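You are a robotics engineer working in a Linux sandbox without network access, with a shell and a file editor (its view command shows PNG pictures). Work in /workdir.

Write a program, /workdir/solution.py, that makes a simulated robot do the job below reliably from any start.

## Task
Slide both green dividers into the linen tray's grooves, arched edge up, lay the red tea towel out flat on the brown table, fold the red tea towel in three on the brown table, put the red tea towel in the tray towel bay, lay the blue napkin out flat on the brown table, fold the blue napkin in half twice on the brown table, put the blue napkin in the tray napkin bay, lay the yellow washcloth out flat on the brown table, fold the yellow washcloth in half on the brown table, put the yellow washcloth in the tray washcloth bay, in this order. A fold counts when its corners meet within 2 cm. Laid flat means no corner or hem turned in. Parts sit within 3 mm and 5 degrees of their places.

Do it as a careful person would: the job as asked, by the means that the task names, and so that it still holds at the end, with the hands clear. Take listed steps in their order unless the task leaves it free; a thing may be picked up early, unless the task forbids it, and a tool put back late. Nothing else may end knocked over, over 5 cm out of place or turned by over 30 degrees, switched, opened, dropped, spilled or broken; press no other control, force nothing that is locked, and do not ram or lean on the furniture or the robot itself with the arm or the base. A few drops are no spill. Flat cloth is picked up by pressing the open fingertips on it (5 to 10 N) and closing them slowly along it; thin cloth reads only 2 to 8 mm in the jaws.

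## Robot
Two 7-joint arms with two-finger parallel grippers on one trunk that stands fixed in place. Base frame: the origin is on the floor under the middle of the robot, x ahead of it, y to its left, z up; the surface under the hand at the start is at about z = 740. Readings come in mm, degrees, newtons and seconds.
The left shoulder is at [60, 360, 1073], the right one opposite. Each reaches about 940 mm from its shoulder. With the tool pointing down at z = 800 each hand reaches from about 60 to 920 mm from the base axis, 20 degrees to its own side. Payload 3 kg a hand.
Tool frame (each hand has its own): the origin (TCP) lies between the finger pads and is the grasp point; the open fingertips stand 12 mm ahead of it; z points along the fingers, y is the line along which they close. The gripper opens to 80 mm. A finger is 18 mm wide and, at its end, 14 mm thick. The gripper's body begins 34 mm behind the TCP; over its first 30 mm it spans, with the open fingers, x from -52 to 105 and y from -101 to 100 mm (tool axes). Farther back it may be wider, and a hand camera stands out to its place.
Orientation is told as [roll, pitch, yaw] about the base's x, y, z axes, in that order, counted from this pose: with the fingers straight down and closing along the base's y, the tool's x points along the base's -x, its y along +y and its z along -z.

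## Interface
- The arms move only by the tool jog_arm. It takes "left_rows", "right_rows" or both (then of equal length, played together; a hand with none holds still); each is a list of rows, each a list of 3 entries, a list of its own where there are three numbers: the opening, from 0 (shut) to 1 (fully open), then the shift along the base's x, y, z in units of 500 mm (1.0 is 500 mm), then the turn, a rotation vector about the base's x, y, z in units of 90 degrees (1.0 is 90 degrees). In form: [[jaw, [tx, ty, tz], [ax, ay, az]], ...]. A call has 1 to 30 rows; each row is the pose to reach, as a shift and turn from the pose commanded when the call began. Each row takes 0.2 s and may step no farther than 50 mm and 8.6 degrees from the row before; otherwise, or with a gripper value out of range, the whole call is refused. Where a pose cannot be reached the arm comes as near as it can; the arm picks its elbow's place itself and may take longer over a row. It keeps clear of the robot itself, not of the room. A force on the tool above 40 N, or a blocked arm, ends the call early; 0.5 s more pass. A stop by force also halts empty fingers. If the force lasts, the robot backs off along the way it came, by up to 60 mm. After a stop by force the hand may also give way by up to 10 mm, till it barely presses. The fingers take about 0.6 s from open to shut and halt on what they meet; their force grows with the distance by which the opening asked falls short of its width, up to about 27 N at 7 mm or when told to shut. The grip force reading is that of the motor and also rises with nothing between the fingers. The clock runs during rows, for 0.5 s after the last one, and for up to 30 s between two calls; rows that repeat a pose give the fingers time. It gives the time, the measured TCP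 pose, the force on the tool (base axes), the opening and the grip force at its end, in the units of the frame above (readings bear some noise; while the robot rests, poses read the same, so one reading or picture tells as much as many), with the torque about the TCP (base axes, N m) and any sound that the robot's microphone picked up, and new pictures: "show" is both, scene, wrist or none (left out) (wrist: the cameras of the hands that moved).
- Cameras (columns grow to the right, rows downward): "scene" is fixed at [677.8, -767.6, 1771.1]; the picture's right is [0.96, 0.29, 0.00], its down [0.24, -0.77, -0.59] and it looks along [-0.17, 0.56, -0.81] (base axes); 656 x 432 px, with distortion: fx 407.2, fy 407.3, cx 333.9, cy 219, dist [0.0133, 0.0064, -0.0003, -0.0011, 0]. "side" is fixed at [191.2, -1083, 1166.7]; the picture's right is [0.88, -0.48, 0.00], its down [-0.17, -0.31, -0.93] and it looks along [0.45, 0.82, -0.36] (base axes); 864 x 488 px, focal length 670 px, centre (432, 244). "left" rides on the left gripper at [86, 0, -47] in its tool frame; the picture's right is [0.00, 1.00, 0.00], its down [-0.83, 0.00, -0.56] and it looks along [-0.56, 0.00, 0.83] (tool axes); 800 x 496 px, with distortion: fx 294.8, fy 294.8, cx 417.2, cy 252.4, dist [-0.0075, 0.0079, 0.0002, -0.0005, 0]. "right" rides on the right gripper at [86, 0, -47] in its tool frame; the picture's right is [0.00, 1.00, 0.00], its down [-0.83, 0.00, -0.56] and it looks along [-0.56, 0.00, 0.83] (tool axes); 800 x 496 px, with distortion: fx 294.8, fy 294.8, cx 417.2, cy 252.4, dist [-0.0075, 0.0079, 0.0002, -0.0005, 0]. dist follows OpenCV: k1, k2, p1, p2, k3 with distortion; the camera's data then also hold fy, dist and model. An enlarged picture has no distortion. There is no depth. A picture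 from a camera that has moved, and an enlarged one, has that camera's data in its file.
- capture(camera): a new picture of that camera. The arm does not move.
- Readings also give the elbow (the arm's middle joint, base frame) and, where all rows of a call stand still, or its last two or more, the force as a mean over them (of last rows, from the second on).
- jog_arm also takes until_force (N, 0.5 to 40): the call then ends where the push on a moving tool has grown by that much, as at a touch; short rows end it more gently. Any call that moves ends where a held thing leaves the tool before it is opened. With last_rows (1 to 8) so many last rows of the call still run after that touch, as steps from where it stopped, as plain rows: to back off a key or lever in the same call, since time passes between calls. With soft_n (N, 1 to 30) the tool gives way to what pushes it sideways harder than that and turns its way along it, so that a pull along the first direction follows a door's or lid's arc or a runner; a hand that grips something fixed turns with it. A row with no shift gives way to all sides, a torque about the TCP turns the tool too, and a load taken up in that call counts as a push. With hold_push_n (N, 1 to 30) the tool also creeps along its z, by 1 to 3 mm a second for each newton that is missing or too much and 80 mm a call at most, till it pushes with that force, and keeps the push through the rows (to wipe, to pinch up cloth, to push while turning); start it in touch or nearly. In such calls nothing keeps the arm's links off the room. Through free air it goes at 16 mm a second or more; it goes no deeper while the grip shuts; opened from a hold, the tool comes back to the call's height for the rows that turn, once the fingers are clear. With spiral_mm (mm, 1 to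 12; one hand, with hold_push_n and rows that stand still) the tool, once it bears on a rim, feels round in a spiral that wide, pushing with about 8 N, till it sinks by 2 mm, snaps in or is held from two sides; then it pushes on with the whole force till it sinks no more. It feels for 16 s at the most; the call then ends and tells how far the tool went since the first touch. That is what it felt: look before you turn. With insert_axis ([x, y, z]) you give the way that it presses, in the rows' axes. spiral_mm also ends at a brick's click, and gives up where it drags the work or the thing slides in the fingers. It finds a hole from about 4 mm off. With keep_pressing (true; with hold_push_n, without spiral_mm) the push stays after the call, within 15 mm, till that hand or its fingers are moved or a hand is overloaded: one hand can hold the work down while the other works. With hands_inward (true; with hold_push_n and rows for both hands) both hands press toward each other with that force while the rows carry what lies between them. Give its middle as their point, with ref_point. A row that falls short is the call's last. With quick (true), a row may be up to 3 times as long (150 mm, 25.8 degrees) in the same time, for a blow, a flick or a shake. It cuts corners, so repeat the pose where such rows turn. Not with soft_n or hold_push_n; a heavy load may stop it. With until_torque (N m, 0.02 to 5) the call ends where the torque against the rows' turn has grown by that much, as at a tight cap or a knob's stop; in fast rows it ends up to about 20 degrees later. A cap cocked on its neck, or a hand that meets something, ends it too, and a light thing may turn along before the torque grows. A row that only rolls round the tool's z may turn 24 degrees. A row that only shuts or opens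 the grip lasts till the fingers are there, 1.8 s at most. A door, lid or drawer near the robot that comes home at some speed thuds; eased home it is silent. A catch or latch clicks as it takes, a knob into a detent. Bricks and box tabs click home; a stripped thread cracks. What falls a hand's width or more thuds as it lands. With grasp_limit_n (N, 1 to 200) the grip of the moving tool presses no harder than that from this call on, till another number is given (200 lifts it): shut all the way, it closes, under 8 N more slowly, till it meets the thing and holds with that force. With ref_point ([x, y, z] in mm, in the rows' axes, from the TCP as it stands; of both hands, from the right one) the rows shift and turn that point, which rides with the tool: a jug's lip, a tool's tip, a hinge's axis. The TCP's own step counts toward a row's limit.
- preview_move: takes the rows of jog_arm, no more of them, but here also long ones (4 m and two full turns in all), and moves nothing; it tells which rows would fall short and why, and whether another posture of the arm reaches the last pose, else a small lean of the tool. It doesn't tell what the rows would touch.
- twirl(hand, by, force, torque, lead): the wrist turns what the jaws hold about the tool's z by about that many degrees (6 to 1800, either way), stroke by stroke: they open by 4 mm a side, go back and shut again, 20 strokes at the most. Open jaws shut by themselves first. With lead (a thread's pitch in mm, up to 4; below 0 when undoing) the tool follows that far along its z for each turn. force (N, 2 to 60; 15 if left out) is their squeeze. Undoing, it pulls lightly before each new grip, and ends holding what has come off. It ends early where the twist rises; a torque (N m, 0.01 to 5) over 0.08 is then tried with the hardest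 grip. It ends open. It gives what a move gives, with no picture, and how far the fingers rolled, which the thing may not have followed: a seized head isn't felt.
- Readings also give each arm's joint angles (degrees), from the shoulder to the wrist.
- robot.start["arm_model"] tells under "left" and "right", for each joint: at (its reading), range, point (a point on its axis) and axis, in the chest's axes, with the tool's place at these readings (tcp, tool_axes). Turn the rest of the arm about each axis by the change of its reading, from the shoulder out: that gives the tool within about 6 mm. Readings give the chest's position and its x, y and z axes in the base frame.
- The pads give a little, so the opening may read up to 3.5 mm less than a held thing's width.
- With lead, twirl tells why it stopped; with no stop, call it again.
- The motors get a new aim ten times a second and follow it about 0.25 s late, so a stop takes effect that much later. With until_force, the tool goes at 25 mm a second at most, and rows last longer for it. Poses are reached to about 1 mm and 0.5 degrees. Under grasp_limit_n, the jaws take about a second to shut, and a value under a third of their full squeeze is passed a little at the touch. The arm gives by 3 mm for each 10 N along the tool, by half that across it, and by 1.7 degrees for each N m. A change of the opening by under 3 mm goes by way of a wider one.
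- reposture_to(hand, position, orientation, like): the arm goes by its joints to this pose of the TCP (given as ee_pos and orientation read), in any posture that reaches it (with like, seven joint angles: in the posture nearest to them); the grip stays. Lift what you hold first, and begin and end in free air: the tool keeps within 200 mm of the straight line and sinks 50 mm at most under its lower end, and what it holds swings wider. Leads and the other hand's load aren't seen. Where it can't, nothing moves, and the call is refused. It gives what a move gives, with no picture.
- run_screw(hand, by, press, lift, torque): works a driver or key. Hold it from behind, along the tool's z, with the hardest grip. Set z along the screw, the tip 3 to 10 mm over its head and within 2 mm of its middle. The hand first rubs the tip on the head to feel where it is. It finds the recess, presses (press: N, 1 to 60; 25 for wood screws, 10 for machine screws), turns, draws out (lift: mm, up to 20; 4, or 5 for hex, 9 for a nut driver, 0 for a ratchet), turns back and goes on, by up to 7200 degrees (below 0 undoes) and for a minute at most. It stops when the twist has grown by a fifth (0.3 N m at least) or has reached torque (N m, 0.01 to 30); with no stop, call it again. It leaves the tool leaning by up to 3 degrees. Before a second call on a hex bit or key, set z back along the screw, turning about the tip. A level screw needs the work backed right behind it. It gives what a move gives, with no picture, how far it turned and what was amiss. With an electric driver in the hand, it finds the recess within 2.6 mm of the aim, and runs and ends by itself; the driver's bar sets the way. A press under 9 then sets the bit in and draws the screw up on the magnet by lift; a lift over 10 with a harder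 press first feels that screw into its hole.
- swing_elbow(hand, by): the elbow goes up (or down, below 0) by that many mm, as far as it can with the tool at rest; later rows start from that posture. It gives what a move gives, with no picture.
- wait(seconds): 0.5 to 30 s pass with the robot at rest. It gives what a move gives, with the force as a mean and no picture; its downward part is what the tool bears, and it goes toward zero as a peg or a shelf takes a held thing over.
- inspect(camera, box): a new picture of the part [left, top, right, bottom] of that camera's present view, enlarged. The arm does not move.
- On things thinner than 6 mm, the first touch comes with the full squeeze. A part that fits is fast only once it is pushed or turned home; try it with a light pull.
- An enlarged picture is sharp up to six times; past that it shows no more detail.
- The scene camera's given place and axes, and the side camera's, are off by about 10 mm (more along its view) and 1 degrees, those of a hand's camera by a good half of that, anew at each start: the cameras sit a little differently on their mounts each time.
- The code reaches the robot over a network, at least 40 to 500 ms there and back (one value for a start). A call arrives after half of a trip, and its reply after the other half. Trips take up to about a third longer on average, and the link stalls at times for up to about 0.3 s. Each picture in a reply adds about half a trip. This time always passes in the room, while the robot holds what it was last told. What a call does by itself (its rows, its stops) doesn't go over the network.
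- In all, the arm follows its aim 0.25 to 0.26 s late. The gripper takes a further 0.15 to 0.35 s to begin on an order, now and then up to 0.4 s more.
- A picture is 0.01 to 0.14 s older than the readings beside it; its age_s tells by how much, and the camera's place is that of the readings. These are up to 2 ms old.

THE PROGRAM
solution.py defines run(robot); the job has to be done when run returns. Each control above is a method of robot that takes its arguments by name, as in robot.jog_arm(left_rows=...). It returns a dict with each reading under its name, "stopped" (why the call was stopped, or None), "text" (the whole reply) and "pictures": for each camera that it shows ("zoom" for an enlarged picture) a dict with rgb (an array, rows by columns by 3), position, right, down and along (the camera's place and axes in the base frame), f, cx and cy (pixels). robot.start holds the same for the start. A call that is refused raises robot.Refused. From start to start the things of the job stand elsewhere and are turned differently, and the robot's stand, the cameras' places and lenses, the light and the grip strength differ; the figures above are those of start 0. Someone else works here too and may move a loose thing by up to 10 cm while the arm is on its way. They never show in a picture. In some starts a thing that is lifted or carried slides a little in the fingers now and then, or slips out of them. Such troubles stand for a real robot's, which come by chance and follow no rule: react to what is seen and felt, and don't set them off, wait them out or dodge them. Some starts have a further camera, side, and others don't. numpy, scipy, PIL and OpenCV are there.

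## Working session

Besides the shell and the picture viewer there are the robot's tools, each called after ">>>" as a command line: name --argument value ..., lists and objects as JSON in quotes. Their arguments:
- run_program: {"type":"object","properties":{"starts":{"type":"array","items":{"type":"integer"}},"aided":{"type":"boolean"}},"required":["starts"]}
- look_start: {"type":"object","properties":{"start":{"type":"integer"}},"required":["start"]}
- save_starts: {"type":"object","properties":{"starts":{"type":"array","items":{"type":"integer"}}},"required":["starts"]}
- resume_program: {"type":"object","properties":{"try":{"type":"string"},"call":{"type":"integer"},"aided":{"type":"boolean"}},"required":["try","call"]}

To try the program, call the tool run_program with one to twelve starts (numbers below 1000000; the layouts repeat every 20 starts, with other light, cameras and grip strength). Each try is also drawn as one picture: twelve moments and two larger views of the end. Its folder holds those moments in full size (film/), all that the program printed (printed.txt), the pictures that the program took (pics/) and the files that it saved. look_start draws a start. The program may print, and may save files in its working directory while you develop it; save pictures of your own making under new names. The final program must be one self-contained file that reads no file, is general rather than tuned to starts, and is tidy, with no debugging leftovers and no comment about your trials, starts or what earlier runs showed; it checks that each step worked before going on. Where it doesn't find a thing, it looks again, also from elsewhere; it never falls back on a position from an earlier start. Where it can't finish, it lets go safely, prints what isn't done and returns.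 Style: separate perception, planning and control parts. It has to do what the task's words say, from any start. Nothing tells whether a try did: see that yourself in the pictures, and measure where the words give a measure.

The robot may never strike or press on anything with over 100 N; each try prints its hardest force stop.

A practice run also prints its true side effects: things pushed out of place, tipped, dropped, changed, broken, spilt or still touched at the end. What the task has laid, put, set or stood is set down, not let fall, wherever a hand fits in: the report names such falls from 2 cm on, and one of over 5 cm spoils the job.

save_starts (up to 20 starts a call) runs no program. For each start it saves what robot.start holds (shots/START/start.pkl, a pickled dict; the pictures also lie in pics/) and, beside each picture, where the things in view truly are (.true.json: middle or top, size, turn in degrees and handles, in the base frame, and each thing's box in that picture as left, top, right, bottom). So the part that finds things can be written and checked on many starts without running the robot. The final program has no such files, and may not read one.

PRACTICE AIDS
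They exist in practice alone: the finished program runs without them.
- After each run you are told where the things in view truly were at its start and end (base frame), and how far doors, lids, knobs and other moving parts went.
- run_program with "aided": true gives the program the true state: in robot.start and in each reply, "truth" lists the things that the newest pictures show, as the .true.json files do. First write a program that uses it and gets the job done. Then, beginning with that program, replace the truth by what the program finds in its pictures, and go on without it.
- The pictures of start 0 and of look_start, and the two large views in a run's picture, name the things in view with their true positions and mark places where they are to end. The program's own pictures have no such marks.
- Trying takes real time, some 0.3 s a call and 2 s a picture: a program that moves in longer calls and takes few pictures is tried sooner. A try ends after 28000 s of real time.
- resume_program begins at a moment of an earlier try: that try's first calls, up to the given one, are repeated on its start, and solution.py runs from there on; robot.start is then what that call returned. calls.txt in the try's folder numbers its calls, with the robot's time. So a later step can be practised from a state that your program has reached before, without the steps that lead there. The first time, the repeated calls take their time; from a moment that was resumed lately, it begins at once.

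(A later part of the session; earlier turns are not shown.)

```bash
cd /workdir; cat src/d_cloth.py src/e_plan.py
```

```text
# ======================================================================================
# Perception: cloths
# ======================================================================================

Tip = namedtuple("Tip", "at index arms inward angle trueness")


def cloth_tones(plan, area):
    """For each colour, where a map shows it for sure and where it may, judged against the table."""
    rgb = cv2.GaussianBlur(plan.rgb.astype(np.float32), (0, 0), 0.8)
    tone = np.log(rgb + 4)
    sample = tone[area][::7]
    warm, sandy = sample[:, 0] - sample[:, 1], sample[:, 1] - sample[:, 2]
    brown = ((warm > 0.08) & (warm < 0.5) & (sandy > 0.08) & (sandy < 0.55)
             & (abs(warm - sandy) < 0.2) & (sample[:, 1] < 5.1))
    tone -= np.median(sample[brown] if brown.sum() > 200 else sample, axis=0)
    u, v, light = tone[..., 0] - tone[..., 1], tone[..., 1] - tone[..., 2], tone.mean(-1)
    glaring = (rgb[..., 1] > 232) & (rgb.max(-1) > 246)
    sure = {"red": (u - v > 0.42) & (u > 0.25) & (light > -0.7),
            "blue": (u + v < -1.1) & (v < -0.45) & (light > -1),
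            "yellow": (v - u > 0.55) & (u > -0.42) & (light > -0.3)
            | glaring & (rgb[..., 0] > 246) & (rgb[..., 2] < 200)}
    likely = {"red": (u - v > 0.24) & (light > -0.55) | glaring
              | (light > 0.5) & (v - u < 0.15) & (u + v > -0.75),
              "blue": (u + v < -0.8) & (v < -0.35) | glaring & (rgb[..., 2] > rgb[..., 0]),
              "yellow": (v - u > 0.3) & (u > -0.45) & (light > -0.1)
              | (v - u > 0.6) & (u > -0.3) & (light > -0.9)
              | (glaring | (light > 0.6) & (u < -0.08)) & (rgb[..., 2] <= rgb[..., 0])}
    return {colour: morph(mask & area, cv2.MORPH_OPEN, 2) for colour, mask in sure.items()}, likely


def cloth_mask(plan, colour, area, wood=False):
    """The region of a map that the cloth of this colour covers, or None; pale wood can look yellow."""
    area = area & plan.seen
    if area.sum() < 5000:
        return None
    sure, likely = cloth_tones(plan, area)
    sure["yellow"] &= np.logical_not(wood)
    if not sure[colour].any():
        return None
    distance = {name: ndimage.distance_transform_edt(~mask) for name, mask in sure.items() if mask.any()}
    nearest = distance[colour] < np.min(list(distance.values()), axis=0) + 3
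    mask = likely[colour] & area & nearest & (distance[colour] < (42 if colour == "red" else 120))
    mask = morph(ndimage.binary_fill_holes(morph(mask, cv2.MORPH_CLOSE, 2)), cv2.MORPH_OPEN, 1)
    labels, count = ndimage.label(mask)
    mask = labels == 1 + np.argmax(np.bincount(labels[sure[colour]], minlength=count + 2)[1:])
    return mask if mask.sum() > 3000 else None


def bay_mask(plan, colour, area):
    """The region of a map of the tray that the cloth of this colour covers, or None; judged against the wood."""
    rgb = cv2.GaussianBlur(plan.rgb.astype(np.float32), (0, 0), 0.8)
    u, v = np.moveaxis(-np.diff(np.log(rgb + 4)), -1, 0)
    area = area & plan.seen
    wooden = area & (u > 0) & (u < 0.42) & (v > 0.28) & (v < 0.75)
    if wooden.sum() > 500:
        u, v = u - np.median(u[wooden]), v - np.median(v[wooden])
    mask = {"red": (u - v > 0.22) & (v < -0.1),
            "blue": (u + v < -0.6) & (v < -0.35) & (v - u < 0.4) & (rgb[..., 2] >= rgb[..., 1] - 1),
            "yellow": (u > -0.42) & (v - u > 0.28 + 2 * np.maximum(u, 0)) | (rgb[..., :2].min(-1) > 238)}
    mask = morph(ndimage.binary_fill_holes(morph(mask[colour] & area, cv2.MORPH_CLOSE, 1)), cv2.MORPH_OPEN, 2)
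    labels, count = ndimage.label(mask)
    mask = labels == 1 + np.argmax(np.bincount(labels.ravel(), minlength=count + 2)[1:])
    return mask if mask.sum() > 3000 else None


def fit_line(points):
    """A point on the best line, its direction from first to last, and the scatter about it."""
    middle = points.mean(0)
    _, spread, ways = np.linalg.svd(points - middle, full_matrices=False)
    return middle, ways[0] * np.sign(ways[0] @ (points[-1] - points[0])), spread[1] / math.sqrt(len(points))


def bell(value, width):
    return math.exp(-0.5 * (value / width) ** 2)


class Outline:
    """A cloth's border on the table, counter-clockwise with a point every millimetre."""

    def __init__(self, plan, mask):
        self.plan, self.mask = plan, mask
        self.area, self.centre = float(mask.sum()), plan.xy[mask].mean(0)
        self.cut_off = (mask & ~ndimage.binary_erosion(plan.seen, iterations=3)).sum() > 20
        loop = ndimage.gaussian_filter1d(plan.place(max(contours(mask), key=len)), 1.5, axis=0, mode="wrap")
        loop = loop if cross2(loop, np.roll(loop, -1, 0)).sum() > 0 else loop[::-1]
        loop = np.vstack([loop, loop[:1]])
        run = np.r_[0, np.cumsum(np.linalg.norm(np.diff(loop, axis=0), axis=1))]
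        self.points = np.column_stack([np.interp(np.arange(run[-1]), run, values) for values in loop.T])
        before = self.points - np.roll(self.points, 16, 0)
        after = np.roll(self.points, -16, 0) - self.points
        bend = np.degrees(np.arctan2(cross2(before, after), (before * after).sum(1)))
        peaks = (bend > 30) & (bend >= ndimage.maximum_filter1d(bend, 31, mode="wrap"))
        self.tips = [self.tip(index) for index in np.flatnonzero(peaks)]

    def arc(self, first, last):
        """The border's points from one index on to another."""
        count = len(self.points)
        return self.points[(first + np.arange((last - first) % count + 1)) % count]

    def tip(self, index):
        """A bend of the border, with how much it looks like one of the cloth's own corners."""
        (a, back, rough_a), (b, on, rough_b) = (fit_line(self.arc(index - 36, index - 5)[::-1]),
                                                fit_line(self.arc(index + 5, index + 36)))
        angle, at = math.degrees(math.acos(np.clip(back @ on, -1, 1))), self.points[index]
        meet = a + back * cross2(b - a, on) / cross2(back, on) if 12 < angle < 168 else at
        blunt = np.linalg.norm(self.arc(index - 8, index + 8) - meet, axis=1).min()
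        trueness = (bell(angle - 89, 12) * bell(max(blunt - 2, 0), 2.5)
                    * bell(max(rough_a, rough_b, 0.45) - 0.45, 0.8))
        inward = unit(back + on) if angle < 120 else unit(left_of(on - back))
        return Tip(meet if blunt < 4 else at, index, (back, on), inward, angle, trueness)

    def covers(self, xy):
        """True for those places that lie on the cloth."""
        column, row = np.moveaxis(np.clip(np.round(self.plan.pixel(xy)).astype(int), 0, len(self.mask) - 1), -1, 0)
        return self.mask[row, column]

    def box(self):
        """The corners of the smallest rectangle round the cloth."""
        return cv2.boxPoints(cv2.minAreaRect(self.points.astype(np.float32))).astype(float)

    def corners(self):
        """The border's outermost points toward the four corners of its box, counter-clockwise."""
        box = self.box()
        ways = [unit(box[k] - box[k - 1]) + unit(box[k] - box[(k + 1) % 4]) for k in range(4)]
        return sorted((self.tip(int(np.argmax(self.points @ way))) for way in ways), key=lambda tip: tip.index)


class Frame:
    """The four-sided figure that an outline's straight sides make, and how far the outline strays."""

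    def __init__(self, outline, way=(1, 0)):
        tips = outline.corners()
        first = max(range(4), key=lambda k: (tips[k - 1].at + tips[k].at) @ way)
        self.tips = [tips[(first + k) % 4] for k in (-2, -1, 0, 1)]
        arcs = [outline.arc(self.tips[k - 1].index, self.tips[k].index) for k in range(4)]
        lines = [fit_line(arc[len(arc) // 8:len(arc) - len(arc) // 8]) for arc in arcs]
        self.corners = np.array([a + u * cross2(b - a, v) / max(cross2(u, v), 0.1)
                                 for (a, u, _), (b, v, _) in zip(lines, lines[1:] + lines[:1])])
        self.sides = np.linalg.norm(self.corners - np.roll(self.corners, 1, 0), axis=1)
        self.cut = np.array([np.linalg.norm(outline.points - corner, axis=1).min() * (not outline.covers(corner))
                             for corner in self.corners])
        self.bulge = max(abs(cross2(way, arc - at)).max() for arc, (at, way, _) in zip(arcs, lines))


def is_flat(outline, cloth, leeway=0.0):
    """True if the whole cloth shows, its length along x, with square corners and straight hems."""
    frame = Frame(outline)
    error = frame.sides - (cloth.width, cloth.length) * 2
    return (frame.cut.max() < 7.8 + leeway and frame.bulge < 11 + 1.5 * leeway
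            and error.min() > -8 - 0.018 * cloth.length - leeway / 2 and error.max() < 13)


def is_folded(outline, fold):
    """True if the outline is the one that this fold makes when the corners meet."""
    frame = Frame(outline)
    sides = vec(*fold.extent[::-1] * 2)
    error = frame.sides - sides
    return frame.cut.max() < 15 and frame.bulge < 15 and error.min() > -15 and (error < np.where(sides > 200, 18, 13)).all()

# ======================================================================================
# Planning: reach, viewpoints and divider grasps
# ======================================================================================

def wrist_from_shoulder(hand, pose):
    """How far the wrist lies from the shoulder, along the tool and across it."""
    span = pose.at - WRIST_BACK * pose.axes[:, 2] - SHOULDER[hand]
    along = span @ pose.axes[:, 2]
    return vec(along, math.sqrt(max(span @ span - along ** 2, 0)) - WRIST_ASIDE)


def stretch(hand, pose):
    return size(wrist_from_shoulder(hand, pose))


def wrist_bend(hand, pose):
    """The reading of the sixth joint with the tool at this pose; it stops near zero."""
    reach = stretch(hand, pose)
    corner = np.clip((FOREARM ** 2 + reach ** 2 - UPPER_ARM ** 2) / (2 * FOREARM * reach), -1, 1)
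    return heading(wrist_from_shoulder(hand, pose)) - math.degrees(math.acos(corner)) - 12.1


def cramped(hand, pose):
    return stretch(hand, pose) < ARM_FOLDED or wrist_bend(hand, pose) < 7


def reach_margin(hand, pose):
    return ARM_LENGTH - stretch(hand, pose)


def within_reach(hand, pose):
    """The pose, moved in or out at its height if the arm cannot stretch or fold that far."""
    outward = unit(lifted(pose.at - WRIST_BACK * pose.axes[:, 2] - SHOULDER[hand], 0))
    for _ in range(8):
        now = stretch(hand, pose)
        if ARM_FOLDED - 6 <= now <= ARM_LENGTH - 4:
            break
        pose = Pose(pose.at + outward * (np.clip(now, ARM_FOLDED - 6, ARM_LENGTH - 4) - now), pose.axes)
    return pose


def easy_yaw(hand, at):
    """The yaw at which the last joint stands in the middle of its range."""
    return heading(at[:2] - SHOULDER[hand][:2]) + (-45 if hand == "left" else 45)


def twist(hand, pose):
    """How far the tool is turned from its easy yaw; the wrist allows about 160 either way."""
    forward = -pose.axes[:2, 0] - left_of(pose.axes[:2, 1])
    return (heading(forward) - easy_yaw(hand, pose.at) + 180) % 360 - 180


def feasible(hand, pose):
    return not cramped(hand, pose) and reach_margin(hand, pose) > 6 and abs(twist(hand, pose)) < 157


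def upright_posture(model, chest, hand, pose):
    """The joint angles that give this tool pose with the elbow straight up."""
    def miss(free):
        at, axes = vec(*model["tcp"]), np.transpose(model["tool_axes"])
        changes = np.insert(free, 2, 0) - model["at"]
        for point, axis, change in reversed(list(zip(model["point"], model["axis"], changes))):
            rotation = turn(axis, change)
            at, axes = point + rotation @ (at - point), rotation @ axes
        return np.r_[chest + at - pose.at, 200 * Rotation.from_matrix(axes @ pose.axes.T).as_rotvec()]

    bearing = heading(pose.at - SHOULDER[hand]) * model["axis"][0][2]
    guess = vec(bearing, 0, 110, 0, 70, -45 + twist(hand, pose) * model["axis"][6][2])
    return np.insert(least_squares(miss, guess).x, 2, 0)


def flipped(pose):
    """The same grasp with the two fingers changing places."""
    return Pose(pose.at, pose.axes * (-1, -1, 1))


def viewpoint(target, height, yaw, pitch):
    """The tool pose whose camera looks at a target from this height above it."""
    axes = tool(yaw, pitch)
    along = axes @ CAMERA_ALONG
    return Pose(target + along * height / along[2] - axes @ CAMERA_AT, axes)


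def overhead(hand, target, height, yaw, pitch=32):
    """A viewpoint within reach, with the picture's rows level with yaw or its opposite."""
    for lower in np.arange(1, 0.5, -0.05):
        for slant, angle in itertools.product((0, 8, 16), (yaw, yaw + 180)):
            pose = viewpoint(target, height * lower, angle, pitch - slant)
            if feasible(hand, pose):
                return pose
    return viewpoint(target, height, yaw, pitch)


def compose(a, b):
    return Pose(a.at + a.axes @ b.at, a.axes @ b.axes)


def inverse(pose):
    return Pose(-pose.axes.T @ pose.at, pose.axes.T)


def is_standing(divider):
    return divider.axes[2, 2] > 0.94 and abs(divider.axes[2, 0]) < 0.2


def is_seated(divider, tray, side, floor_z):
    """True if the divider stands in that groove, both ends down, arch up."""
    feet = divider.at + np.array([(0, end * DIVIDER_LENGTH / 2, -DIVIDER_HEIGHT / 2)
                                  for end in (-1, 1)]) @ divider.axes.T
    off = feet[:, :2] - tray.groove(side)
    return (is_standing(divider) and abs(off @ tray.along).max() < 5
            and abs(feet[:, 2] - floor_z).max() < 6)


def top_grasp(divider, shifts=(0, 15, 30, 45)):
    """The right hand's grasp on a standing divider's top, as near its middle as reach allows."""
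    along = divider.axes[:, 1] * np.sign(divider.axes[:2, 1] @ (vec(0, 1) + 0.01))
    across = unit(np.cross(along, UP))
    arch = np.cross(across, along)
    for shift in shifts:
        tilt, lean = min(shift / 4, 10), 3 * (shift > 40)
        axes = (turn(across, tilt) @ turn(along, -lean)
                @ np.column_stack([-along, -across, -arch]))
        grasp = Pose(divider.at - shift * along + (10 + tilt / 2) * arch, axes)
        if reach_margin("right", grasp) > 5:
            break
    return grasp


def crosswise_grasp(divider, table_z):
    """A grasp from above across the middle of a divider that lies or leans anyhow."""
    along = divider.axes[:, 1]
    across = unit(np.cross(along, UP))
    half_height = abs(divider.axes[2, ::2]) @ (DIVIDER_THICK / 2, DIVIDER_HEIGHT / 2)
    tips = max(divider.at[2] - min(half_height, 8) + 1, table_z + 1.5)
    return Pose(lifted(divider.at, tips + FINGERTIP),
                np.column_stack([along, across, np.cross(along, across)]))


def end_grasp(divider, table_z):
    """The left hand's grasp across a flat divider from which a quarter turn stands it up."""
    arch = unit(lifted(divider.axes[:, 2], 0))
    outward = np.cross(UP, arch)
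    tips = max(divider.at[2] - DIVIDER_THICK / 2, table_z) + 1
    return Pose(lifted(divider.at + 92 * outward, tips + FINGERTIP),
                np.column_stack([outward, arch, -UP]))


def held_pose(hand_pose, divider, width):
    """The divider in the tool's frame once pads that far apart have squared and centred it."""
    held = compose(inverse(hand_pose), divider)
    gripped = held.axes[:, 0 if width < 25 else 2]
    gripped = gripped * np.sign(gripped[1])
    square = turn(np.cross(gripped, (0, 1, 0)), math.degrees(math.acos(min(gripped[1], 1))))
    return Pose(square @ held.at * (1, 0, 1), square @ held.axes)


def divider_over_groove(tray, side, sense, shift, foot_z, tilt):
    """A divider above a groove, shifted along it and tilted so that its right end is lower."""
    along = lifted(tray.across * np.sign(tray.across[1]), 0)
    across = np.cross(along, UP)
    axes = turn(across, tilt) @ np.column_stack([sense * across, sense * along, UP])
    foot = lifted(tray.groove(side), foot_z) + shift * along
    return Pose(foot + axes[:, 2] * DIVIDER_HEIGHT / 2, axes)


def divider_on_table(divider, spot, table_z):
    """Where to set down a held divider: on its foot, or flat with its arch away from the robot."""
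    rise = divider.axes[2, 2]
    if abs(rise) < 0.7:
        face = UP * np.sign(divider.axes[2, 0])
        axes = np.column_stack([face, np.cross((1, 0, 0), face), (1, 0, 0)])
    else:
        along = vec(0, np.sign(divider.axes[1, 1]), 0)
        arch = UP if rise > 0 else turn((0, 1, 0), -30) @ -UP
        axes = np.column_stack([np.cross(along, arch), along, arch])
    return Pose(lifted(spot, table_z - (divider_corners() @ axes.T)[:, 2].min()), axes)


def rest_border(dividers):
    """The largest y that the rest under these standing dividers can reach."""
    return max(d.at[1] + abs(d.axes[1, :2]) @ (REST_WIDTH / 2 - 24, REST_LENGTH / 2)
               for d in dividers)
```

```bash
cd /workdir; cat src/g_arms.py src/h_scene.py
```

```text
# ======================================================================================
# Control: the arms
# ======================================================================================

Step = namedtuple("Step", "at axes opening", defaults=(None, None, None))
FLYING_Z = NOMINAL_TABLE + 140


def between(a, b, share):
    change = Rotation.from_matrix(b.axes @ a.axes.T).as_rotvec()
    return Pose(a.at + share * (b.at - a.at),
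                Rotation.from_rotvec(share * change).as_matrix() @ a.axes)


def raised(pose, by):
    return Pose(pose.at + by * UP, pose.axes)


class Arms:
    """Moves the hands through poses in the base frame and takes their pictures."""

    def __init__(self, robot):
        self.robot, self.reading = robot, robot.start
        self.aim = {hand: self.pose(hand) for hand in HANDS}
        self.opening = {hand: FULL_OPENING for hand in HANDS}
        self.mount = {hand: np.zeros(6) for hand in HANDS}

    def pose(self, hand):
        roll, pitch, yaw = self.reading[hand + "_orientation"]
        return Pose(vec(*self.reading[hand + "_ee_pos"]), tool(yaw, pitch, roll))

    def width(self, hand):
        return self.reading[hand + "_gripper_width"]

    def force(self, hand):
        return vec(*self.reading[hand + "_contact_force"])

    @staticmethod
    def blend(hand, start, goal, share):
        """The pose part of the way, turning through the wrist's range and not past its stop."""
        spin = twist(hand, goal) - twist(hand, start)
        spin += easy_yaw(hand, goal.at) - easy_yaw(hand, start.at)
        pose = between(start, Pose(goal.at, turn(UP, -spin) @ goal.axes), share)
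        return within_reach(hand, Pose(pose.at, turn(UP, share * spin) @ pose.axes))

    def rows(self, paths, step):
        """For each hand, a pose and an opening per row; the hands pass their steps together."""
        rows = {hand: [(self.aim[hand], self.opening[hand])] for hand in paths}
        for steps in zip(*paths.values()):
            legs, count = {}, 1
            for hand, (at, axes, opening) in zip(paths, (Step(*s) for s in steps)):
                start, before = rows[hand][-1]
                goal = Pose(start.at if at is None else at, start.axes if axes is None else axes)
                way = [self.blend(hand, start, goal, share) for share in np.linspace(0, 1, 21)]
                for a, b in zip(way, way[1:]):
                    count = max(count, math.ceil(20 * size(b.at - a.at) / step),
                                math.ceil(20 * angle_of(b.axes @ a.axes.T) / 8.3))
                legs[hand] = (start, goal, before if opening is None else opening)
            for hand, (start, goal, opening) in legs.items():
                for k in range(1, count + 1):
                    pose, last = self.blend(hand, start, goal, k / count), rows[hand][-1][0]
                    parts = math.ceil(size(pose.at - last.at) / 49.5)
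                    rows[hand].append((pose if parts < 2 else between(last, pose, 1 / parts), opening))
        return {hand: hand_rows[1:] for hand, hand_rows in rows.items()}

    def orders(self, rows):
        """The rows as the robot takes them: shifts and turns from the present aim."""
        return {hand + "_rows": [
            [opening / FULL_OPENING, ((pose.at - self.aim[hand].at) / 500).tolist(),
             (Rotation.from_matrix(pose.axes @ self.aim[hand].axes.T).as_rotvec(True) / 90).tolist()]
            for pose, opening in hand_rows] for hand, hand_rows in rows.items()}

    def can_move(self, paths):
        """Asks the robot whether it would get through these steps."""
        rows = {hand: r[::-math.ceil(len(r) / 30)][::-1] for hand, r in self.rows(paths, 48).items()}
        try:
            return "fall short" not in self.robot.preview_move(**self.orders(rows))["text"]
        except self.robot.Refused:
            return True

    def move(self, paths, step=48, hold=0, **options):
        """Runs each hand's list of steps; False if the robot ended the move early."""
        rows = {hand: r + r[-1:] * hold for hand, r in self.rows(paths, step).items()}
        for first in range(0, max(map(len, rows.values())), 30):
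            part = {hand: r[first:first + 30] for hand, r in rows.items()}
            orders = self.orders(part)
            for hand in rows:
                self.aim[hand], self.opening[hand] = part[hand][-1]
            self.reading = self.robot.jog_arm(**orders, **options)
            yielding = "hold_push_n" in options or "soft_n" in options
            astray = any(size(self.pose(hand).at - self.aim[hand].at) > 9 for hand in rows)
            failed = bool(self.reading["stopped"]) or astray and not yielding
            if failed:
                break
        for hand in rows:
            # Rows count from the commanded pose, which the robot does not tell: estimate it.
            self.aim[hand] = between(self.aim[hand], self.pose(hand), 1 if failed or yielding else 0.6)
        return not failed

    def fly(self, hand, pose):
        """Takes a hand through free air by its joints, so that its elbow stays up and off the wall."""
        pose, start = within_reach(hand, pose), self.robot.start
        if size(self.aim[hand].at - pose.at) < 8 and angle_of(self.aim[hand].axes @ pose.axes.T) < 3:
            return True
        if self.aim[hand].at[2] < FLYING_Z - 20:
            self.rise([hand], FLYING_Z - self.aim[hand].at[2])
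        posture = upright_posture(start["arm_model"][hand], vec(*start["chest position"]), hand, pose)
        angles = Rotation.from_matrix(pose.axes @ tool().T).as_euler("xyz", degrees=True)
        try:
            self.reading = self.robot.reposture_to(hand=hand, position=pose.at.tolist(),
                                                   orientation=angles.tolist(), like=posture.tolist())
        except self.robot.Refused:
            return False
        self.aim[hand] = self.pose(hand)
        return size(self.aim[hand].at - pose.at) < 10

    def go(self, hand, pose=None, opening=None, **options):
        return self.move({hand: [Step(*(pose or (None, None)), opening)]}, **options)

    def rise(self, hands, by, **options):
        return self.move({hand: [raised(self.aim[hand], by)] for hand in hands}, **options)

    def settle(self, hand, pose, within=0.8):
        """Repeats an order till the hand stands where it is wanted."""
        for _ in range(4):
            now = self.pose(hand)
            if size(now.at - pose.at) < within and angle_of(now.axes @ pose.axes.T) < 0.4 * within:
                break
            self.go(hand, pose, hold=1)

    def push_down(self, hand, force, rows, **options):
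        """Lets the hand sink till it bears on something with this force."""
        return self.go(hand, hold=rows, hold_push_n=force, insert_axis=[0, 0, -1], **options)

    def picture(self, hand, box=None):
        reply = (self.robot.inspect(camera=hand, box=box) if box
                 else self.robot.capture(camera=hand))
        return next(iter(reply["pictures"].values()))

    def view(self, hand, zoom=None):
        """The hand camera's present view; with zoom, the half width of a box about its middle."""
        box = None
        if zoom:
            camera = self.robot.start["pictures"][hand]
            x, y, half = camera["cx"], camera["cy"], zoom * camera["f"]
            bottom = min(y + 0.62 * half, y + 0.37 * camera["f"])
            box = [int(x - half), max(int(bottom - 1.24 * half), 0), int(x + half), int(bottom)]
        return View(self.picture(hand, box), self.mount[hand])

    def view_from(self, hand, pose, zoom=None):
        self.fly(hand, pose)
        self.go(hand, pose, FULL_OPENING, hold=1)
        return self.view(hand, zoom)


# ======================================================================================
# Control: looking round
# ======================================================================================

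HOME = {"left": Pose(vec(380, 430, 1080), tool()), "right": Pose(vec(380, -430, 1080), tool())}
SURVEY_AT = {"left": vec(540, 250, NOMINAL_TABLE), "right": vec(600, -400, NOMINAL_TABLE)}
SURVEY_VIEWS = ((330, -45, 30), (330, -35, 0), (330, 35, 0), (330, 45, 30), (450, 0, 25))


class Scene:
    """What has been measured of the table and the tray."""

    def __init__(self, arms):
        self.arms = arms
        self.table_z = self.near_x = self.wall_y = self.tray = self.rest_at = self.rest_y = None
        self.first_views = {}

    def survey(self):
        """Calibrates both hand cameras on their halves of the table, and measures the table."""
        pictures = {hand: [] for hand in HANDS}
        for shift in (0, -60):
            for height, yaw, pitch in SURVEY_VIEWS:
                self.arms.move({hand: [viewpoint(SURVEY_AT[hand] + (shift, 0, 0), height, sign * yaw, pitch)]
                                for hand, sign in zip(HANDS, (-1, 1))}, hold=2, show="wrist")
                for hand in HANDS:
                    pictures[hand].append(self.arms.reading["pictures"].get(hand)
                                          or self.arms.picture(hand))
            results = {hand: calibrate(pictures[hand], SURVEY_AT[hand]) for hand in HANDS}
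            if all(mount is not None for mount, _ in results.values()):
                break
        else:
            raise Unfinished("the hand cameras found too little to calibrate on")
        for hand in HANDS:
            self.arms.mount[hand] = results[hand][0]
            self.first_views[hand] = View(pictures[hand][-1], results[hand][0])
        view = self.first_views["left"]
        self.table_z = table_height(results["left"][1])
        self.near_x = table_edge(view, self.table_z, 0, (180, 420), (-100, 500))
        self.wall_y = table_edge(view, self.table_z, 1, (500, 780), (self.near_x + 20, self.near_x + 400))
        self.find_tray(self.first_views["right"])

    def find_tray(self, view=None):
        """Searches the right half of the table for the tray, from several places if need be."""
        rim_z = self.table_z + TRAY_RIM
        for shift in ((0, 0), (0, -120), (-100, 0), (0, 140)):
            if view is None:
                pose = overhead("right", SURVEY_AT["right"] + (*shift, 0), 450, 0, 25)
                view = self.arms.view_from("right", pose)
            tray = fit_tray(view, rim_z, search_tray(view, rim_z))
            if tray and self.tray:
                self.tray = Tray(tray.middle, tray.angle + 180 * (tray.along @ self.tray.along < 0))
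            elif tray:
                self.tray = orient_tray(view, self.table_z + TRAY_FLOOR, tray)
            if tray:
                return
            view = None
        raise Unfinished("the tray was not found")

    def view_tray(self, spot_of, height, zoom):
        """A view from above a spot of the tray, on which the tray's pose is measured anew."""
        rim_z = self.table_z + TRAY_RIM
        for _ in range(3):
            facing = 180 + (self.tray.angle + 90) % 180 - 90
            pose = overhead("right", lifted(spot_of(self.tray), rim_z), height, facing)
            view = self.arms.view_from("right", pose, zoom)
            tray = fit_tray(view, rim_z, self.tray)
            if tray:
                self.tray = tray
                return view
            self.find_tray()
        raise Unfinished("the tray could not be measured")
```

```bash
cd /workdir; cat dev/x11.py dev/xc.py dev/build.sh dev/debug.py dev/dbg2.py dev/dc.py; cat /tmp/d7.py
```

```text
def wide(arms,hands,tag,box=(167,168,667,478),px=(600,372)):
    for h in hands:
        p=SPY[0].r.inspect(camera=h,box=list(box))['pictures']['zoom']
        cv2.imwrite(f'f{SPY[0].n:03d}_{tag}_{h[0]}.jpg',cv2.resize(p['rgb'][:,:,::-1],px,interpolation=cv2.INTER_AREA))
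def near(arms,hands,tag): wide(arms,hands,tag,(247,200,587,410))
def peek(arms,h,pose,tag):
    if feasible(h,pose) and arms.fly(h,pose):
        arms.go(h,pose,80,hold=1); p=arms.picture(h,[237,140,597,340])
        cv2.imwrite(f'c{SPY[0].n:03d}_{tag}_{h[0]}.jpg',cv2.resize(p['rgb'][:,:,::-1],(720,400),interpolation=cv2.INTER_AREA))
        pickle.dump(({k:v for k,v in p.items() if k!='rgb'},p['rgb'].shape,arms.mount[h]),open(f'c{SPY[0].n:03d}_{tag}_{h[0]}.pkl','wb'))
    else: log('NOTE nopeek',tag,h)
def close_look(arms,o,tag,hands=HANDS):
    lo,hi=o.points[:,1].min(),o.points[:,1].max()
    P={'left':viewpoint(vec(o.centre[0],hi-15,742),150,-90,-12),'right':viewpoint(vec(o.centre[0],lo+15,742),150,90,-12)}
    if P['left'].at[1]>480: P['left']=viewpoint(vec(o.centre[0],hi-15,742),170,-90,5)
    for h in hands: peek(arms,h,P[h],tag)
def desc(o):
    f=Frame(o); b=o.box(); s=[b[1]-b[0],b[2]-b[1]]; s.sort(key=lambda v:-abs(unit(v)[0]))
    return ' '.join('%d'%s for s in f.sides)+' c%d b%d'%(f.cut.max(),f.bulge)+' B%.0fx%.0f'%(size(s[0]),size(s[1]))
def instrument(L,limit):
    arms,H=L.arms,L.hands; Linen.PATIENCE=limit
    def mark(what,hands):
        who=sys._getframe(1).f_code.co_name
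        if who=='lay_in' or who=='drape' and LAST.get('two'):
            wide(arms,list(hands),who[:3]+what); log('NOTE',who,what,[arms.width(h) for h in hands])
    H.mark=mark
    LAST['athold']=lambda hands: LAST.get('two') and near(arms,list(hands),'shut')
    def bay(o,s,c):
        log('NOTE BAY',c.colour,o and desc(o),s.scene.tray.middle,round(s.scene.tray.angle,1))
        if o:
            im=o.plan.rgb[:,:,::-1].copy(); truth(c,'bay'); pickle.dump((cv2.imencode('.png',im)[1],o.plan.origin,s.scene.tray.middle,s.scene.tray.angle),open(f'bay{SPY[0].n:03d}{c.colour[0]}.pkl','wb'))
            im=cv2.resize(im[70:330,30:370],None,fx=1.5,fy=1.5,interpolation=cv2.INTER_CUBIC); cv2.putText(im,desc(o)+' '+LAST.get('var',''),(5,380),0,.7,(255,255,255),2); cv2.imwrite(f'b{SPY[0].n:03d}{c.colour[0]}.jpg',im)
    wrap(ClothHands,'look_in_bay',bay)
    def folded(r,s,c,o,f): LAST['tag']='F%d'%f.layers
    wrap(Linen,'make_fold',folded)
    wrap(Linen,'fold',lambda r,s,c,o,f: log('NOTE FOLD',c.colour,f.layers,bool(r),desc(LAST['o']),'t=%d'%arms.reading['t']))
    wrap(Linen,'flatten',lambda r,s,c,**k: log('NOTE FLAT',c.colour,desc(r),'t=%d'%arms.reading['t']))

def is_folded(o,fold):
    f=Frame(o); return f.cut.max()<22 and abs(f.sides-fold.extent[::-1]*2).max()<25
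A_NIP=Nip(46,54,0,9,2.5); C_NIP=Nip(38,46,0,9,2.5)
OPT=dict(rel='u',inset=13.5)
def line_pinches(outline, frame, fold):
    before, a, b, after = frame.corners
    first, last = a + fold.share * (before - a), b + fold.share * (after - b)
    along, offsets = unit(last - first), outline.points - first
    runs = offsets[abs(cross2(along, offsets)) < fold.nip.bite] @ along
    far = runs > size(last - first) / 2
    return [Pinch(first + run * along + fold.nip.bite * left_of(along), left_of(along))
            for run in (np.median(runs[~far]) + (OPT['inset'] if fold.nip.slide else 13.5), np.median(runs[far]) - (10.5 if fold.nip.slide else 13.5))]
def unpinch(H,hands,back,press,to=40):
    """opens with the pad on the side 'back' standing still"""
    arms=H.arms
    def stage(w): return {h:Step(arms.aim[h].at-lifted(back,0)*(w-3)/2,arms.aim[h].axes,w) for h in hands}
    ws=[12,12,20,20,28,28,to,to,to]
    if press:
        arms.move({h:[Step()] for h in hands},hold=6,hold_push_n=press,insert_axis=[0,0,-1])
        arms.move(in_step(*[stage(w) for w in ws]),hold_push_n=press,insert_axis=[0,0,-1])
    else: arms.move(in_step(*[stage(w) for w in ws]))
    if len(hands)==1: wide(arms,hands,'open')
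    H.mark('open',hands)
    arms.move({h:[leaning(h,raised(arms.aim[h],25))] for h in hands},step=14)
    arms.move({h:[leaning(h,raised(arms.aim[h],100))] for h in hands})
def touch_down(laying,start,hang,end,floor,low):
    return [laying(start,floor+hang+10),laying(start+42,floor+hang-20),laying(end-14,floor+30),laying(end,floor+low)]
def release(H,cloth,grips,way,stroke):
    rel=OPT['rel']
    if rel=='s': H.let_go(grips,stroke*way,22)
    else: unpinch(H,list(grips),-way,4*(rel=='u'))
def lay_in(self, cloth, grips, depth):
    tray, start = self.scene.tray, middle_of(grips)
    inward = unit(sum(grip.pinch.inward for grip in grips.values()))
    axis, room = (tray.across, 140) if cloth.lead[1] else (tray.along, 84)
    bay, way = tray.bay(CLOTHS.index(cloth)), axis * np.sign(axis @ cloth.lead)
    hang = depth - cloth.nip.bite
    end, clear = hang - depth / 2 + 3, TRAY_FLOOR + DIVIDER_HEIGHT + hang + 35
    def lifting(run, height): return carried(grips, start + run * inward, self.z + height, 0, self.TAUT)
    def laying(run, height): return carried(grips, bay + run * way, self.z + height, swing_to(grips, way), self.TAUT)
    if not self.carry(cloth, grips, [lifting(0, 24), lifting(0.3 * hang, 0.7 * hang), lifting(0.6 * hang, hang + 10), lifting(0.6 * hang, clear)], step=28): return False
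    self.mark("hang", grips); first=-min(room,depth/2+55)
    if not self.carry(cloth, grips, [laying(first+40, clear),laying(first+40,TRAY_FLOOR+hang+18),laying(first,TRAY_FLOOR+hang+14)], step=24, hold=1): return False
    self.mark("over", grips)
    if not self.carry(cloth, grips, touch_down(laying,first,hang,end,TRAY_FLOOR,14), step=20): return False
    self.mark("down", grips)
    release(self,cloth,grips,way,min(cloth.nip.bite - 10, room - 32 - end))
    return True
ClothHands.lay_in=lay_in
def top_look(H,c,tag):
    arms=H.arms; spot=H.places[c]; H.clear_for(['right'])
    v=arms.view_from('right',overhead('right',lifted(spot,H.z),290,180),0.6)
    o=H.outline_in(v,c,spot)
    if not o or o.cut_off: o=H.look(c)
    H.places[c]=o.centre; LAST.update(o=o,name='last.jpg',text='')
    i,j=np.round(o.plan.pixel(o.centre)).astype(int)[::-1]
    im=cv2.resize(o.plan.rgb[i-115:i+115,j-115:j+115,::-1],None,fx=2,fy=2,interpolation=cv2.INTER_CUBIC)
    cv2.putText(im,desc(o),(5,452),0,.65,(255,255,255),2); cv2.imwrite(f't{SPY[0].n:03d}_{tag}.jpg',im); log('NOTE top',tag,desc(o))
    close_look(arms,o,tag,['right']); return o
def trial(L,c,o,kind,rel):
    H=L.hands; arms=H.arms; OPT['rel']=rel
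    for more in (0,6):
        nip=C_NIP if kind=='C' else A_NIP; nip=nip._replace(bite=nip.bite+more,opening=nip.opening+more)
        fr=Frame(o,(0,1) if kind=='P' else (1,0)); depth=fr.sides[1::2].mean()
        if kind=='C':
            w=unit(fr.corners[0]-fr.corners[2]); tip=o.points[np.argmax(-o.points@w)]; depth=np.ptp(o.points@w)
            p=Pinch(fr.corners[2]+w*((tip-fr.corners[2])@w+nip.bite),w)
        else: p=middle_pinch(o,*fr.tips[1:3],nip.bite-BITE)
        g=plan_grip('right',p,H.z,vec(-1,-1)); grips={'right':g}
        if not (g and H.hover(grips)): log('NOTE nogrip'); return o
        if H.pinch(c,grips,nip,4): break
        o=top_look(H,c,kind+'miss')
    else: return o
    hang=depth-nip.bite; way=-p.inward; centre=vec(450,20); end=hang-depth/2
    def lifting(run,height): return carried(grips,p.at+run*p.inward,H.z+height)
    def laying(run,height): return carried(grips,centre+run*way,H.z+height)
    if rel=='0':
        unpinch(H,['right'],p.inward,0); return top_look(H,c,kind+rel)
    first=-depth/2-(55 if kind!='C' else 25)
    ok=H.carry(c,grips,[lifting(0,24),lifting(.3*hang,.7*hang),lifting(.6*hang,hang+10),lifting(.6*hang,hang+60),laying(first+40,hang+60),laying(first,hang+14)],step=26,hold=1)
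    if ok:
        wide(arms,['right'],kind+'hang'); ok=H.carry(c,grips,touch_down(laying,first,hang,end,0,16 if rel=='s' else 12),step=20)
    if ok:
        wide(arms,['right'],kind+'down'); release(H,c,grips,way,nip.bite-10); H.places[c]=centre
    return top_look(H,c,kind+rel)
LIMIT=560
PLAN={0:'L Au Cu As',5:'L Cu Pu Cs',6:'L Pu Au Ps',7:'L As Cn Au',10:'L An Cu A0',11:'L A0 Au Cu',17:'F Au Pn Cu',15:'F Cu An As',16:'L Cs Au Pu',1:'u',3:'s',8:'u'}
def EXP(robot,key):
    plan=PLAN[key].split(); T,N,W=CLOTHS
    if len(plan)==1:
        arms,scene=quick_scene(robot); L=Linen(arms,scene); instrument(L,LIMIT); H=L.hands; OPT['rel']=plan[0]; LAST['var']=plan[0]
        T=CLOTHS[0]; Cloth.nip=property(lambda c:A_NIP)
        o=L.fold(T,L.flatten(T,shake=False),T.folds[0]); close_look(arms,LAST['o'],'rF'); LAST['two']=True
        H.look_in_bay(T); L.make_stow(T,o); got=H.look_in_bay(T)
        lo,hi=got.points[:,1].min(),got.points[:,1].max(); x=got.centre[0]
        for y,yaw in ((hi-15,-90),(lo+15,90)): peek(arms,'right',viewpoint(vec(x,y,752),175,yaw,12),'r%d'%(yaw>0))
        return
    arms,scene=bare_scene(robot); L=Linen(arms,scene); instrument(L,LIMIT-90); H=L.hands
    f1=N.folds[0]._replace(share=.514 if plan[0]=='L' else .5); OPT['inset']=9.5 if plan[0]=='L' else 13.5
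    o=L.fold(N,L.flatten(N,shake=False),f1); LAST['two']=True
    L.make_fold(N,o,N.folds[1]._replace(nip=PLIES_NIP._replace(least=0))); LAST['two']=False
    H.clear_for(['right']); o=top_look(H,N,'F'+plan[0])
    for t in plan[1:]:
        if arms.reading['t']<LIMIT and o.area<.42*290*290: o=trial(L,N,o,*t)
def bare_scene(robot):
    arms=Arms(robot); scene=Scene(arms); scene.survey(); arms.go("left", HOME["left"]); scene.rest_y=40; scene.rest_at=vec(780,-140)
    log('scene',scene.table_z,scene.near_x,scene.wall_y,scene.rest_y); return arms,scene
def wide(arms,hands,tag,box=(167,168,667,478),px=(600,372)):
    for h in hands:
        p=SPY[0].r.inspect(camera=h,box=list(box))['pictures']['zoom']
        cv2.imwrite(f'f{SPY[0].n:03d}_{tag}_{h[0]}.jpg',cv2.resize(p['rgb'][:,:,::-1],px,interpolation=cv2.INTER_AREA))
def near(arms,hands,tag): wide(arms,hands,tag,(247,200,587,410))
def peek(arms,h,pose,tag):
    if feasible(h,pose) and arms.fly(h,pose):
        arms.go(h,pose,80,hold=1); p=arms.picture(h,[237,140,597,340])
        cv2.imwrite(f'c{SPY[0].n:03d}_{tag}_{h[0]}.jpg',cv2.resize(p['rgb'][:,:,::-1],(720,400),interpolation=cv2.INTER_AREA))
        pickle.dump(({k:v for k,v in p.items() if k!='rgb'},p['rgb'].shape,arms.mount[h]),open(f'c{SPY[0].n:03d}_{tag}_{h[0]}.pkl','wb'))
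    else: log('NOTE nopeek',tag,h)
def close_look(arms,o,tag,hands=HANDS):
    lo,hi=o.points[:,1].min(),o.points[:,1].max()
    P={'left':viewpoint(vec(o.centre[0],hi-15,742),150,-90,-12),'right':viewpoint(vec(o.centre[0],lo+15,742),150,90,-12)}
    if P['left'].at[1]>480: P['left']=viewpoint(vec(o.centre[0],hi-15,742),170,-90,5)
    for h in hands: peek(arms,h,P[h],tag)
def desc(o):
    f=Frame(o); b=o.box(); s=[b[1]-b[0],b[2]-b[1]]; s.sort(key=lambda v:-abs(unit(v)[0]))
    return ' '.join('%d'%s for s in f.sides)+' c%d b%d'%(f.cut.max(),f.bulge)+' B%.0fx%.0f'%(size(s[0]),size(s[1]))
def instrument(L,limit):
    arms,H=L.arms,L.hands; Linen.PATIENCE=limit
    def mark(what,hands):
        who=sys._getframe(1).f_code.co_name
        if who=='lay_in' or who=='drape' and LAST.get('two'):
            wide(arms,list(hands),who[:3]+what); log('NOTE',who,what,[arms.width(h) for h in hands])
    H.mark=mark
    LAST['athold']=lambda hands: LAST.get('two') and near(arms,list(hands),'shut')
    def bay(o,s,c):
        log('NOTE BAY',c.colour,o and desc(o),s.scene.tray.middle,round(s.scene.tray.angle,1))
        if o:
            im=o.plan.rgb[:,:,::-1].copy(); truth(c,'bay'); pickle.dump((cv2.imencode('.png',im)[1],o.plan.origin,s.scene.tray.middle,s.scene.tray.angle),open(f'bay{SPY[0].n:03d}{c.colour[0]}.pkl','wb'))
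            im=cv2.resize(im[70:330,30:370],None,fx=1.5,fy=1.5,interpolation=cv2.INTER_CUBIC); cv2.putText(im,desc(o)+' '+LAST.get('var',''),(5,380),0,.7,(255,255,255),2); cv2.imwrite(f'b{SPY[0].n:03d}{c.colour[0]}.jpg',im)
    wrap(ClothHands,'look_in_bay',bay)
    def folded(r,s,c,o,f): LAST['tag']='F%d'%f.layers
    wrap(Linen,'make_fold',folded)
    wrap(Linen,'fold',lambda r,s,c,o,f: log('NOTE FOLD',c.colour,f.layers,bool(r),desc(LAST['o']),'t=%d'%arms.reading['t']))
    wrap(Linen,'flatten',lambda r,s,c,**k: log('NOTE FLAT',c.colour,desc(r),'t=%d'%arms.reading['t']))
#!/bin/bash
# build.sh [experiment file]: dev build with logging
cd /workdir; cat src/*.py dev/keys.py dev/debug.py dev/dc.py dev/dbg2.py $@ > solution.py; python3 -m py_compile solution.py && python3 -m pyflakes solution.py 2>/dev/null | head -20
# ---- dev harness
import pickle, sys, traceback, os
np.set_printoptions(precision=1,suppress=True,linewidth=200)
_LOG=[]
def log(*a):
    if not _LOG: _LOG.append(open('log.txt','w'))
    print(*a,file=_LOG[0],flush=True)
class Spy:
    def __init__(s,r): s.r=r; s.start=r.start; s.Refused=r.Refused; s.n=0; s.T={}
    def __getattr__(s,name):
        def f(**kw):
            try: r=getattr(s.r,name)(**kw); s.n+=1
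            except s.Refused as e: log('   REFUSED',name,str(e)[:200]); raise
            for t in r.get('truth') or []: s.T[t['name']]=t
            who=[]; fr=sys._getframe(1)
            while fr and len(who)<2:
                c=fr.f_code.co_name
                if c not in ('move','go','rise','view','picture','view_from','f','<listcomp>','<dictcomp>') and not c.startswith('_'): who.append(c)
                fr=fr.f_back
            if 'left_ee_pos' in r:
                hs=[h for h in HANDS if h+'_rows' in kw] or HANDS
                log(f"[{s.n}] {'<'.join(who)} t={r['t']:.1f}",*[k[:4] for k in kw if 'rows' not in k],('STOP '+r['stopped'][8:100]) if r['stopped'] else '',*[f"{h[0]}:{r[h+'_ee_pos']}{r[h+'_orientation']} F{np.array(r[h+'_contact_force'])} w{r[h+'_gripper_width']} g{r[h+'_finger_force']} J{[round(a) for a in r[h+'_joint angles']]} E{[round(a) for a in r[h+'_elbow']]}".replace(', ',',') for h in hs],*[(k+str(r[k]))[:150] for k in r if 'reach' in k or 'sound' in k or 'short' in k])
            else: log(f"[{s.n}] {name} {'<'.join(who)}")
            return r
        return f
def which(robot):
    return min(KEYS,key=lambda k:size(vec(*KEYS[k])-robot.start['right_ee_pos'][:2]))
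def wrap(owner,name,after):
    g=owner[name] if isinstance(owner,dict) else getattr(owner,name)
    def _w(*a,**k):
        r=g(*a,**k); after(r,*a,**k); return r
    if isinstance(owner,dict): owner[name]=_w
    else: setattr(owner,name,_w)
SPY=[]
def dump(name,x): pickle.dump(x,open(f'{name}{SPY[0].n:03d}.pkl','wb'))
def _fd(r,views,z):
    for p in r: log('    DIV',p.at,'yaw %.1f'%((heading(p.axes[:,1]))%180-90),'arch',p.axes[:,2]*57.3)
wrap(globals(),'find_dividers',_fd)
wrap(globals(),'fit_tray',lambda r,*a: log('    TRAY',r and (r.middle,round(r.angle,2))))
_run=run
def run(robot):
    s=Spy(robot); SPY.append(s)
    try: EXP(s,which(robot)) if 'EXP' in globals() else _run(s)
    except Exception: log(traceback.format_exc()); print(traceback.format_exc()[-300:])
# ---- cloth dev hooks
def snap(arms,hands,tag):
    for h in hands:
        p=SPY[0].r.inspect(camera=h,box=[267,230,567,416])['pictures']['zoom']
        cv2.imwrite(f'f{SPY[0].n:03d}_{tag}_{h[0]}.jpg',cv2.resize(p['rgb'][:,:,::-1],(400,248),interpolation=cv2.INTER_AREA))
def far_snap(at,tag,half=230):
    "zoom of the fixed cameras round a place; refreshes the truth"
    for cam in ('scene','side'):
        c=SPY[0].start['pictures'].get(cam)
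        if not c: continue
        d=at-vec(*c['position']); z=d@c['along']; u=c['cx']+c['f']*(d@c['right'])/z; v=c['cy']+c['f']*(d@c['down'])/z; r=c['f']*half/z
        H,W=c['rgb'].shape[:2]; u=np.clip(u,r*1.2,W-r*1.2); v=np.clip(v,r,H-r)
        p=SPY[0].inspect(camera=cam,box=[int(u-r*1.2),int(v-r),int(u+r*1.2),int(v+r)])['pictures']['zoom']
        cv2.imwrite(f's{SPY[0].n:03d}_{tag}_{cam}.jpg',cv2.resize(p['rgb'][:,:,::-1],(480,400),interpolation=cv2.INTER_AREA))
LAST={}
def _looked(o,s,cloth):
    f=Frame(o); sides=[round(x) for x in f.sides]
    log('   LOOK',cloth.colour,'area %.3f'%(o.area/cloth.length/cloth.width),'sides',sides,'cut',f.cut.round(),'bulge',round(f.bulge),'at',o.centre)
    LAST.update(o=o,name=f'o{SPY[0].n:03d}{cloth.colour[0]}.jpg',text=' '.join(map(str,sides))+' c%d '%f.cut.max()+LAST.pop('tag',''))
    draw(o,LAST['name'],text=LAST['text'])
    if SAVE: pickle.dump((cv2.imencode('.png',o.plan.rgb)[1],o.plan.origin,np.packbits(o.plan.seen),cloth.colour,s.scene.near_x,s.scene.wall_y),open(f'p{SPY[0].n:03d}.pkl','wb'))
SAVE=True
wrap(ClothHands,'look',_looked)
_hold=ClothHands.holding
def _holding(s,cloth,hands,least):
    LAST['w']=[s.arms.width(h) for h in hands]; LAST.get('athold',lambda *a:0)(hands); return _hold(s,cloth,hands,least)
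ClothHands.holding=_holding
def _pinched(r,s,cloth,grips,*a,**k):
    who=sys._getframe(2).f_code.co_name; P=[g.pinch for g in grips.values()]
    log('   PINCH',who,bool(r),LAST.pop('w',None))
    if 'o' in LAST: draw(LAST['o'],LAST['name'],marks=[p.at for p in P],lines=[(p.at,p.at-30*p.inward) for p in P],text=LAST['text']+' '+who[:6]+('' if r else ' X'))
wrap(ClothHands,'pinch',_pinched)
def quick_scene(robot):
    arms=Arms(robot); scene=Scene(arms); scene.survey()
    arms.go("left", HOME["left"]); DividerFitter(arms, scene).fit_both()
    log('scene',scene.table_z,scene.near_x,scene.wall_y,scene.rest_y)
    return arms,scene
def truth(cloth,tag=''):
    t=SPY[0].T.get(cloth.name); log('   TRUTH',tag,cloth.colour,{k:v for k,v in (t or {}).items() if k not in('name','box')})
def draw(o,name=None,marks=(),lines=(),text=''):
    im=o.plan.rgb[:,:,::-1].copy(); im[~o.plan.seen]//=3
    P=lambda xy: tuple(int(v) for v in np.round(o.plan.pixel(xy)))
    cv2.polylines(im,[np.round(o.plan.pixel(o.points)).astype(np.int32)],True,(0,255,0),1)
    for c in o.tips:
        cv2.circle(im,P(c.at),3,(255,255,0),1)
        if c.trueness>0.05 or c.angle<80: cv2.putText(im,f"{c.angle:.0f}/{c.trueness:.1f}",tuple(np.array(P(c.at-c.inward*20))-[30,-5]),0,0.55,(255,255,255),1,cv2.LINE_AA)
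    for p in marks: cv2.circle(im,P(p),7,(255,0,255),2)
    for a,b in lines: cv2.line(im,P(a),P(b),(255,0,255),3)
    q=np.array(P(o.centre))+300; im=np.pad(im,((300,300),(300,300),(0,0)))[q[1]-250:q[1]+250,q[0]-280:q[0]+280].copy()
    cv2.putText(im,text,(5,490),0,0.8,(0,0,0),4,cv2.LINE_AA); cv2.putText(im,text,(5,490),0,0.8,(255,255,255),2,cv2.LINE_AA)
    if name: cv2.imwrite(name,im)
    return im
def tile(ims,cols,w):
    ims=[cv2.resize(i,(w,w*ims[0].shape[0]//ims[0].shape[1]),interpolation=cv2.INTER_AREA) for i in ims]
    ims+=[ims[0]*0]*(-len(ims)%cols)
    return np.vstack([np.hstack(ims[k:k+cols]) for k in range(0,len(ims),cols)])
exec(open('/workdir/dev/dry.py').read())
O={k:(c,dict(c.__dict__)) for k,c in (('L',Linen),('H',ClothHands))}
for key in map(int,sys.argv[1:]):
    for c,d in O.values():
        for n,f in d.items():
            if callable(f): setattr(c,n,f)
    fk,L=fake(); bare_scene=quick_scene=lambda r:(L.arms,L.scene); state={}
    fk.r.update(left_ft_torque=[0,0,0],right_ft_torque=[0,0,0])
    def lk(s,c):
        tag=LAST.get('tag') or ('B' if not state.get((c,'first')) else None); state[c,'first']=1
        if tag and len(tag)==2 and tag[0] in 'rb': tag={'r':'F3','b':'F4'}[tag[0]]
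        if sys._getframe(1).f_code.co_name=='top_look': tag='F4'
        R={('red',None):(355,775,10,262),('red','F3'):(342,482,10,262),('blue',None):(352,642,10,300),('blue','F2'):(410,700,116,266),('blue','F4'):(362,507,-72,72),('yellow',None):(352,612,10,270),('yellow','F2'):(342,476,-130,130)}
        o=rect(*R.get((c.colour,tag),(400,600,50,300))); _looked(o,s,c); return o
    def lb(s,c):
        s.clear_for(['right']); n=state[c]=state.get(c,0)+1
        if n in(1,): return None
        b=s.scene.tray.bay(CLOTHS.index(c)); e=vec(*c.folds[-1].extent)/2
        o=rect(500-e[0],500+e[0],-e[1],e[1]); p=o.plan; p.origin=p.origin+b-(500,0); p.xy=p.xy+b-(500,0); return Outline(p,o.mask)
    SAVE=False; ClothHands.look=lk; ClothHands.look_in_bay=lb; Linen.make_room=lambda s,c:None; LIMIT=5000; ClothHands.outline_in=lambda *a:None
    fk.start['pictures']['zoom']=fk.start['pictures']['left']
    EXP(SPY[0],key); print(key,round(fk.r['t']),len(fk.worst),*fk.worst[:14],sep='\n  ')
```

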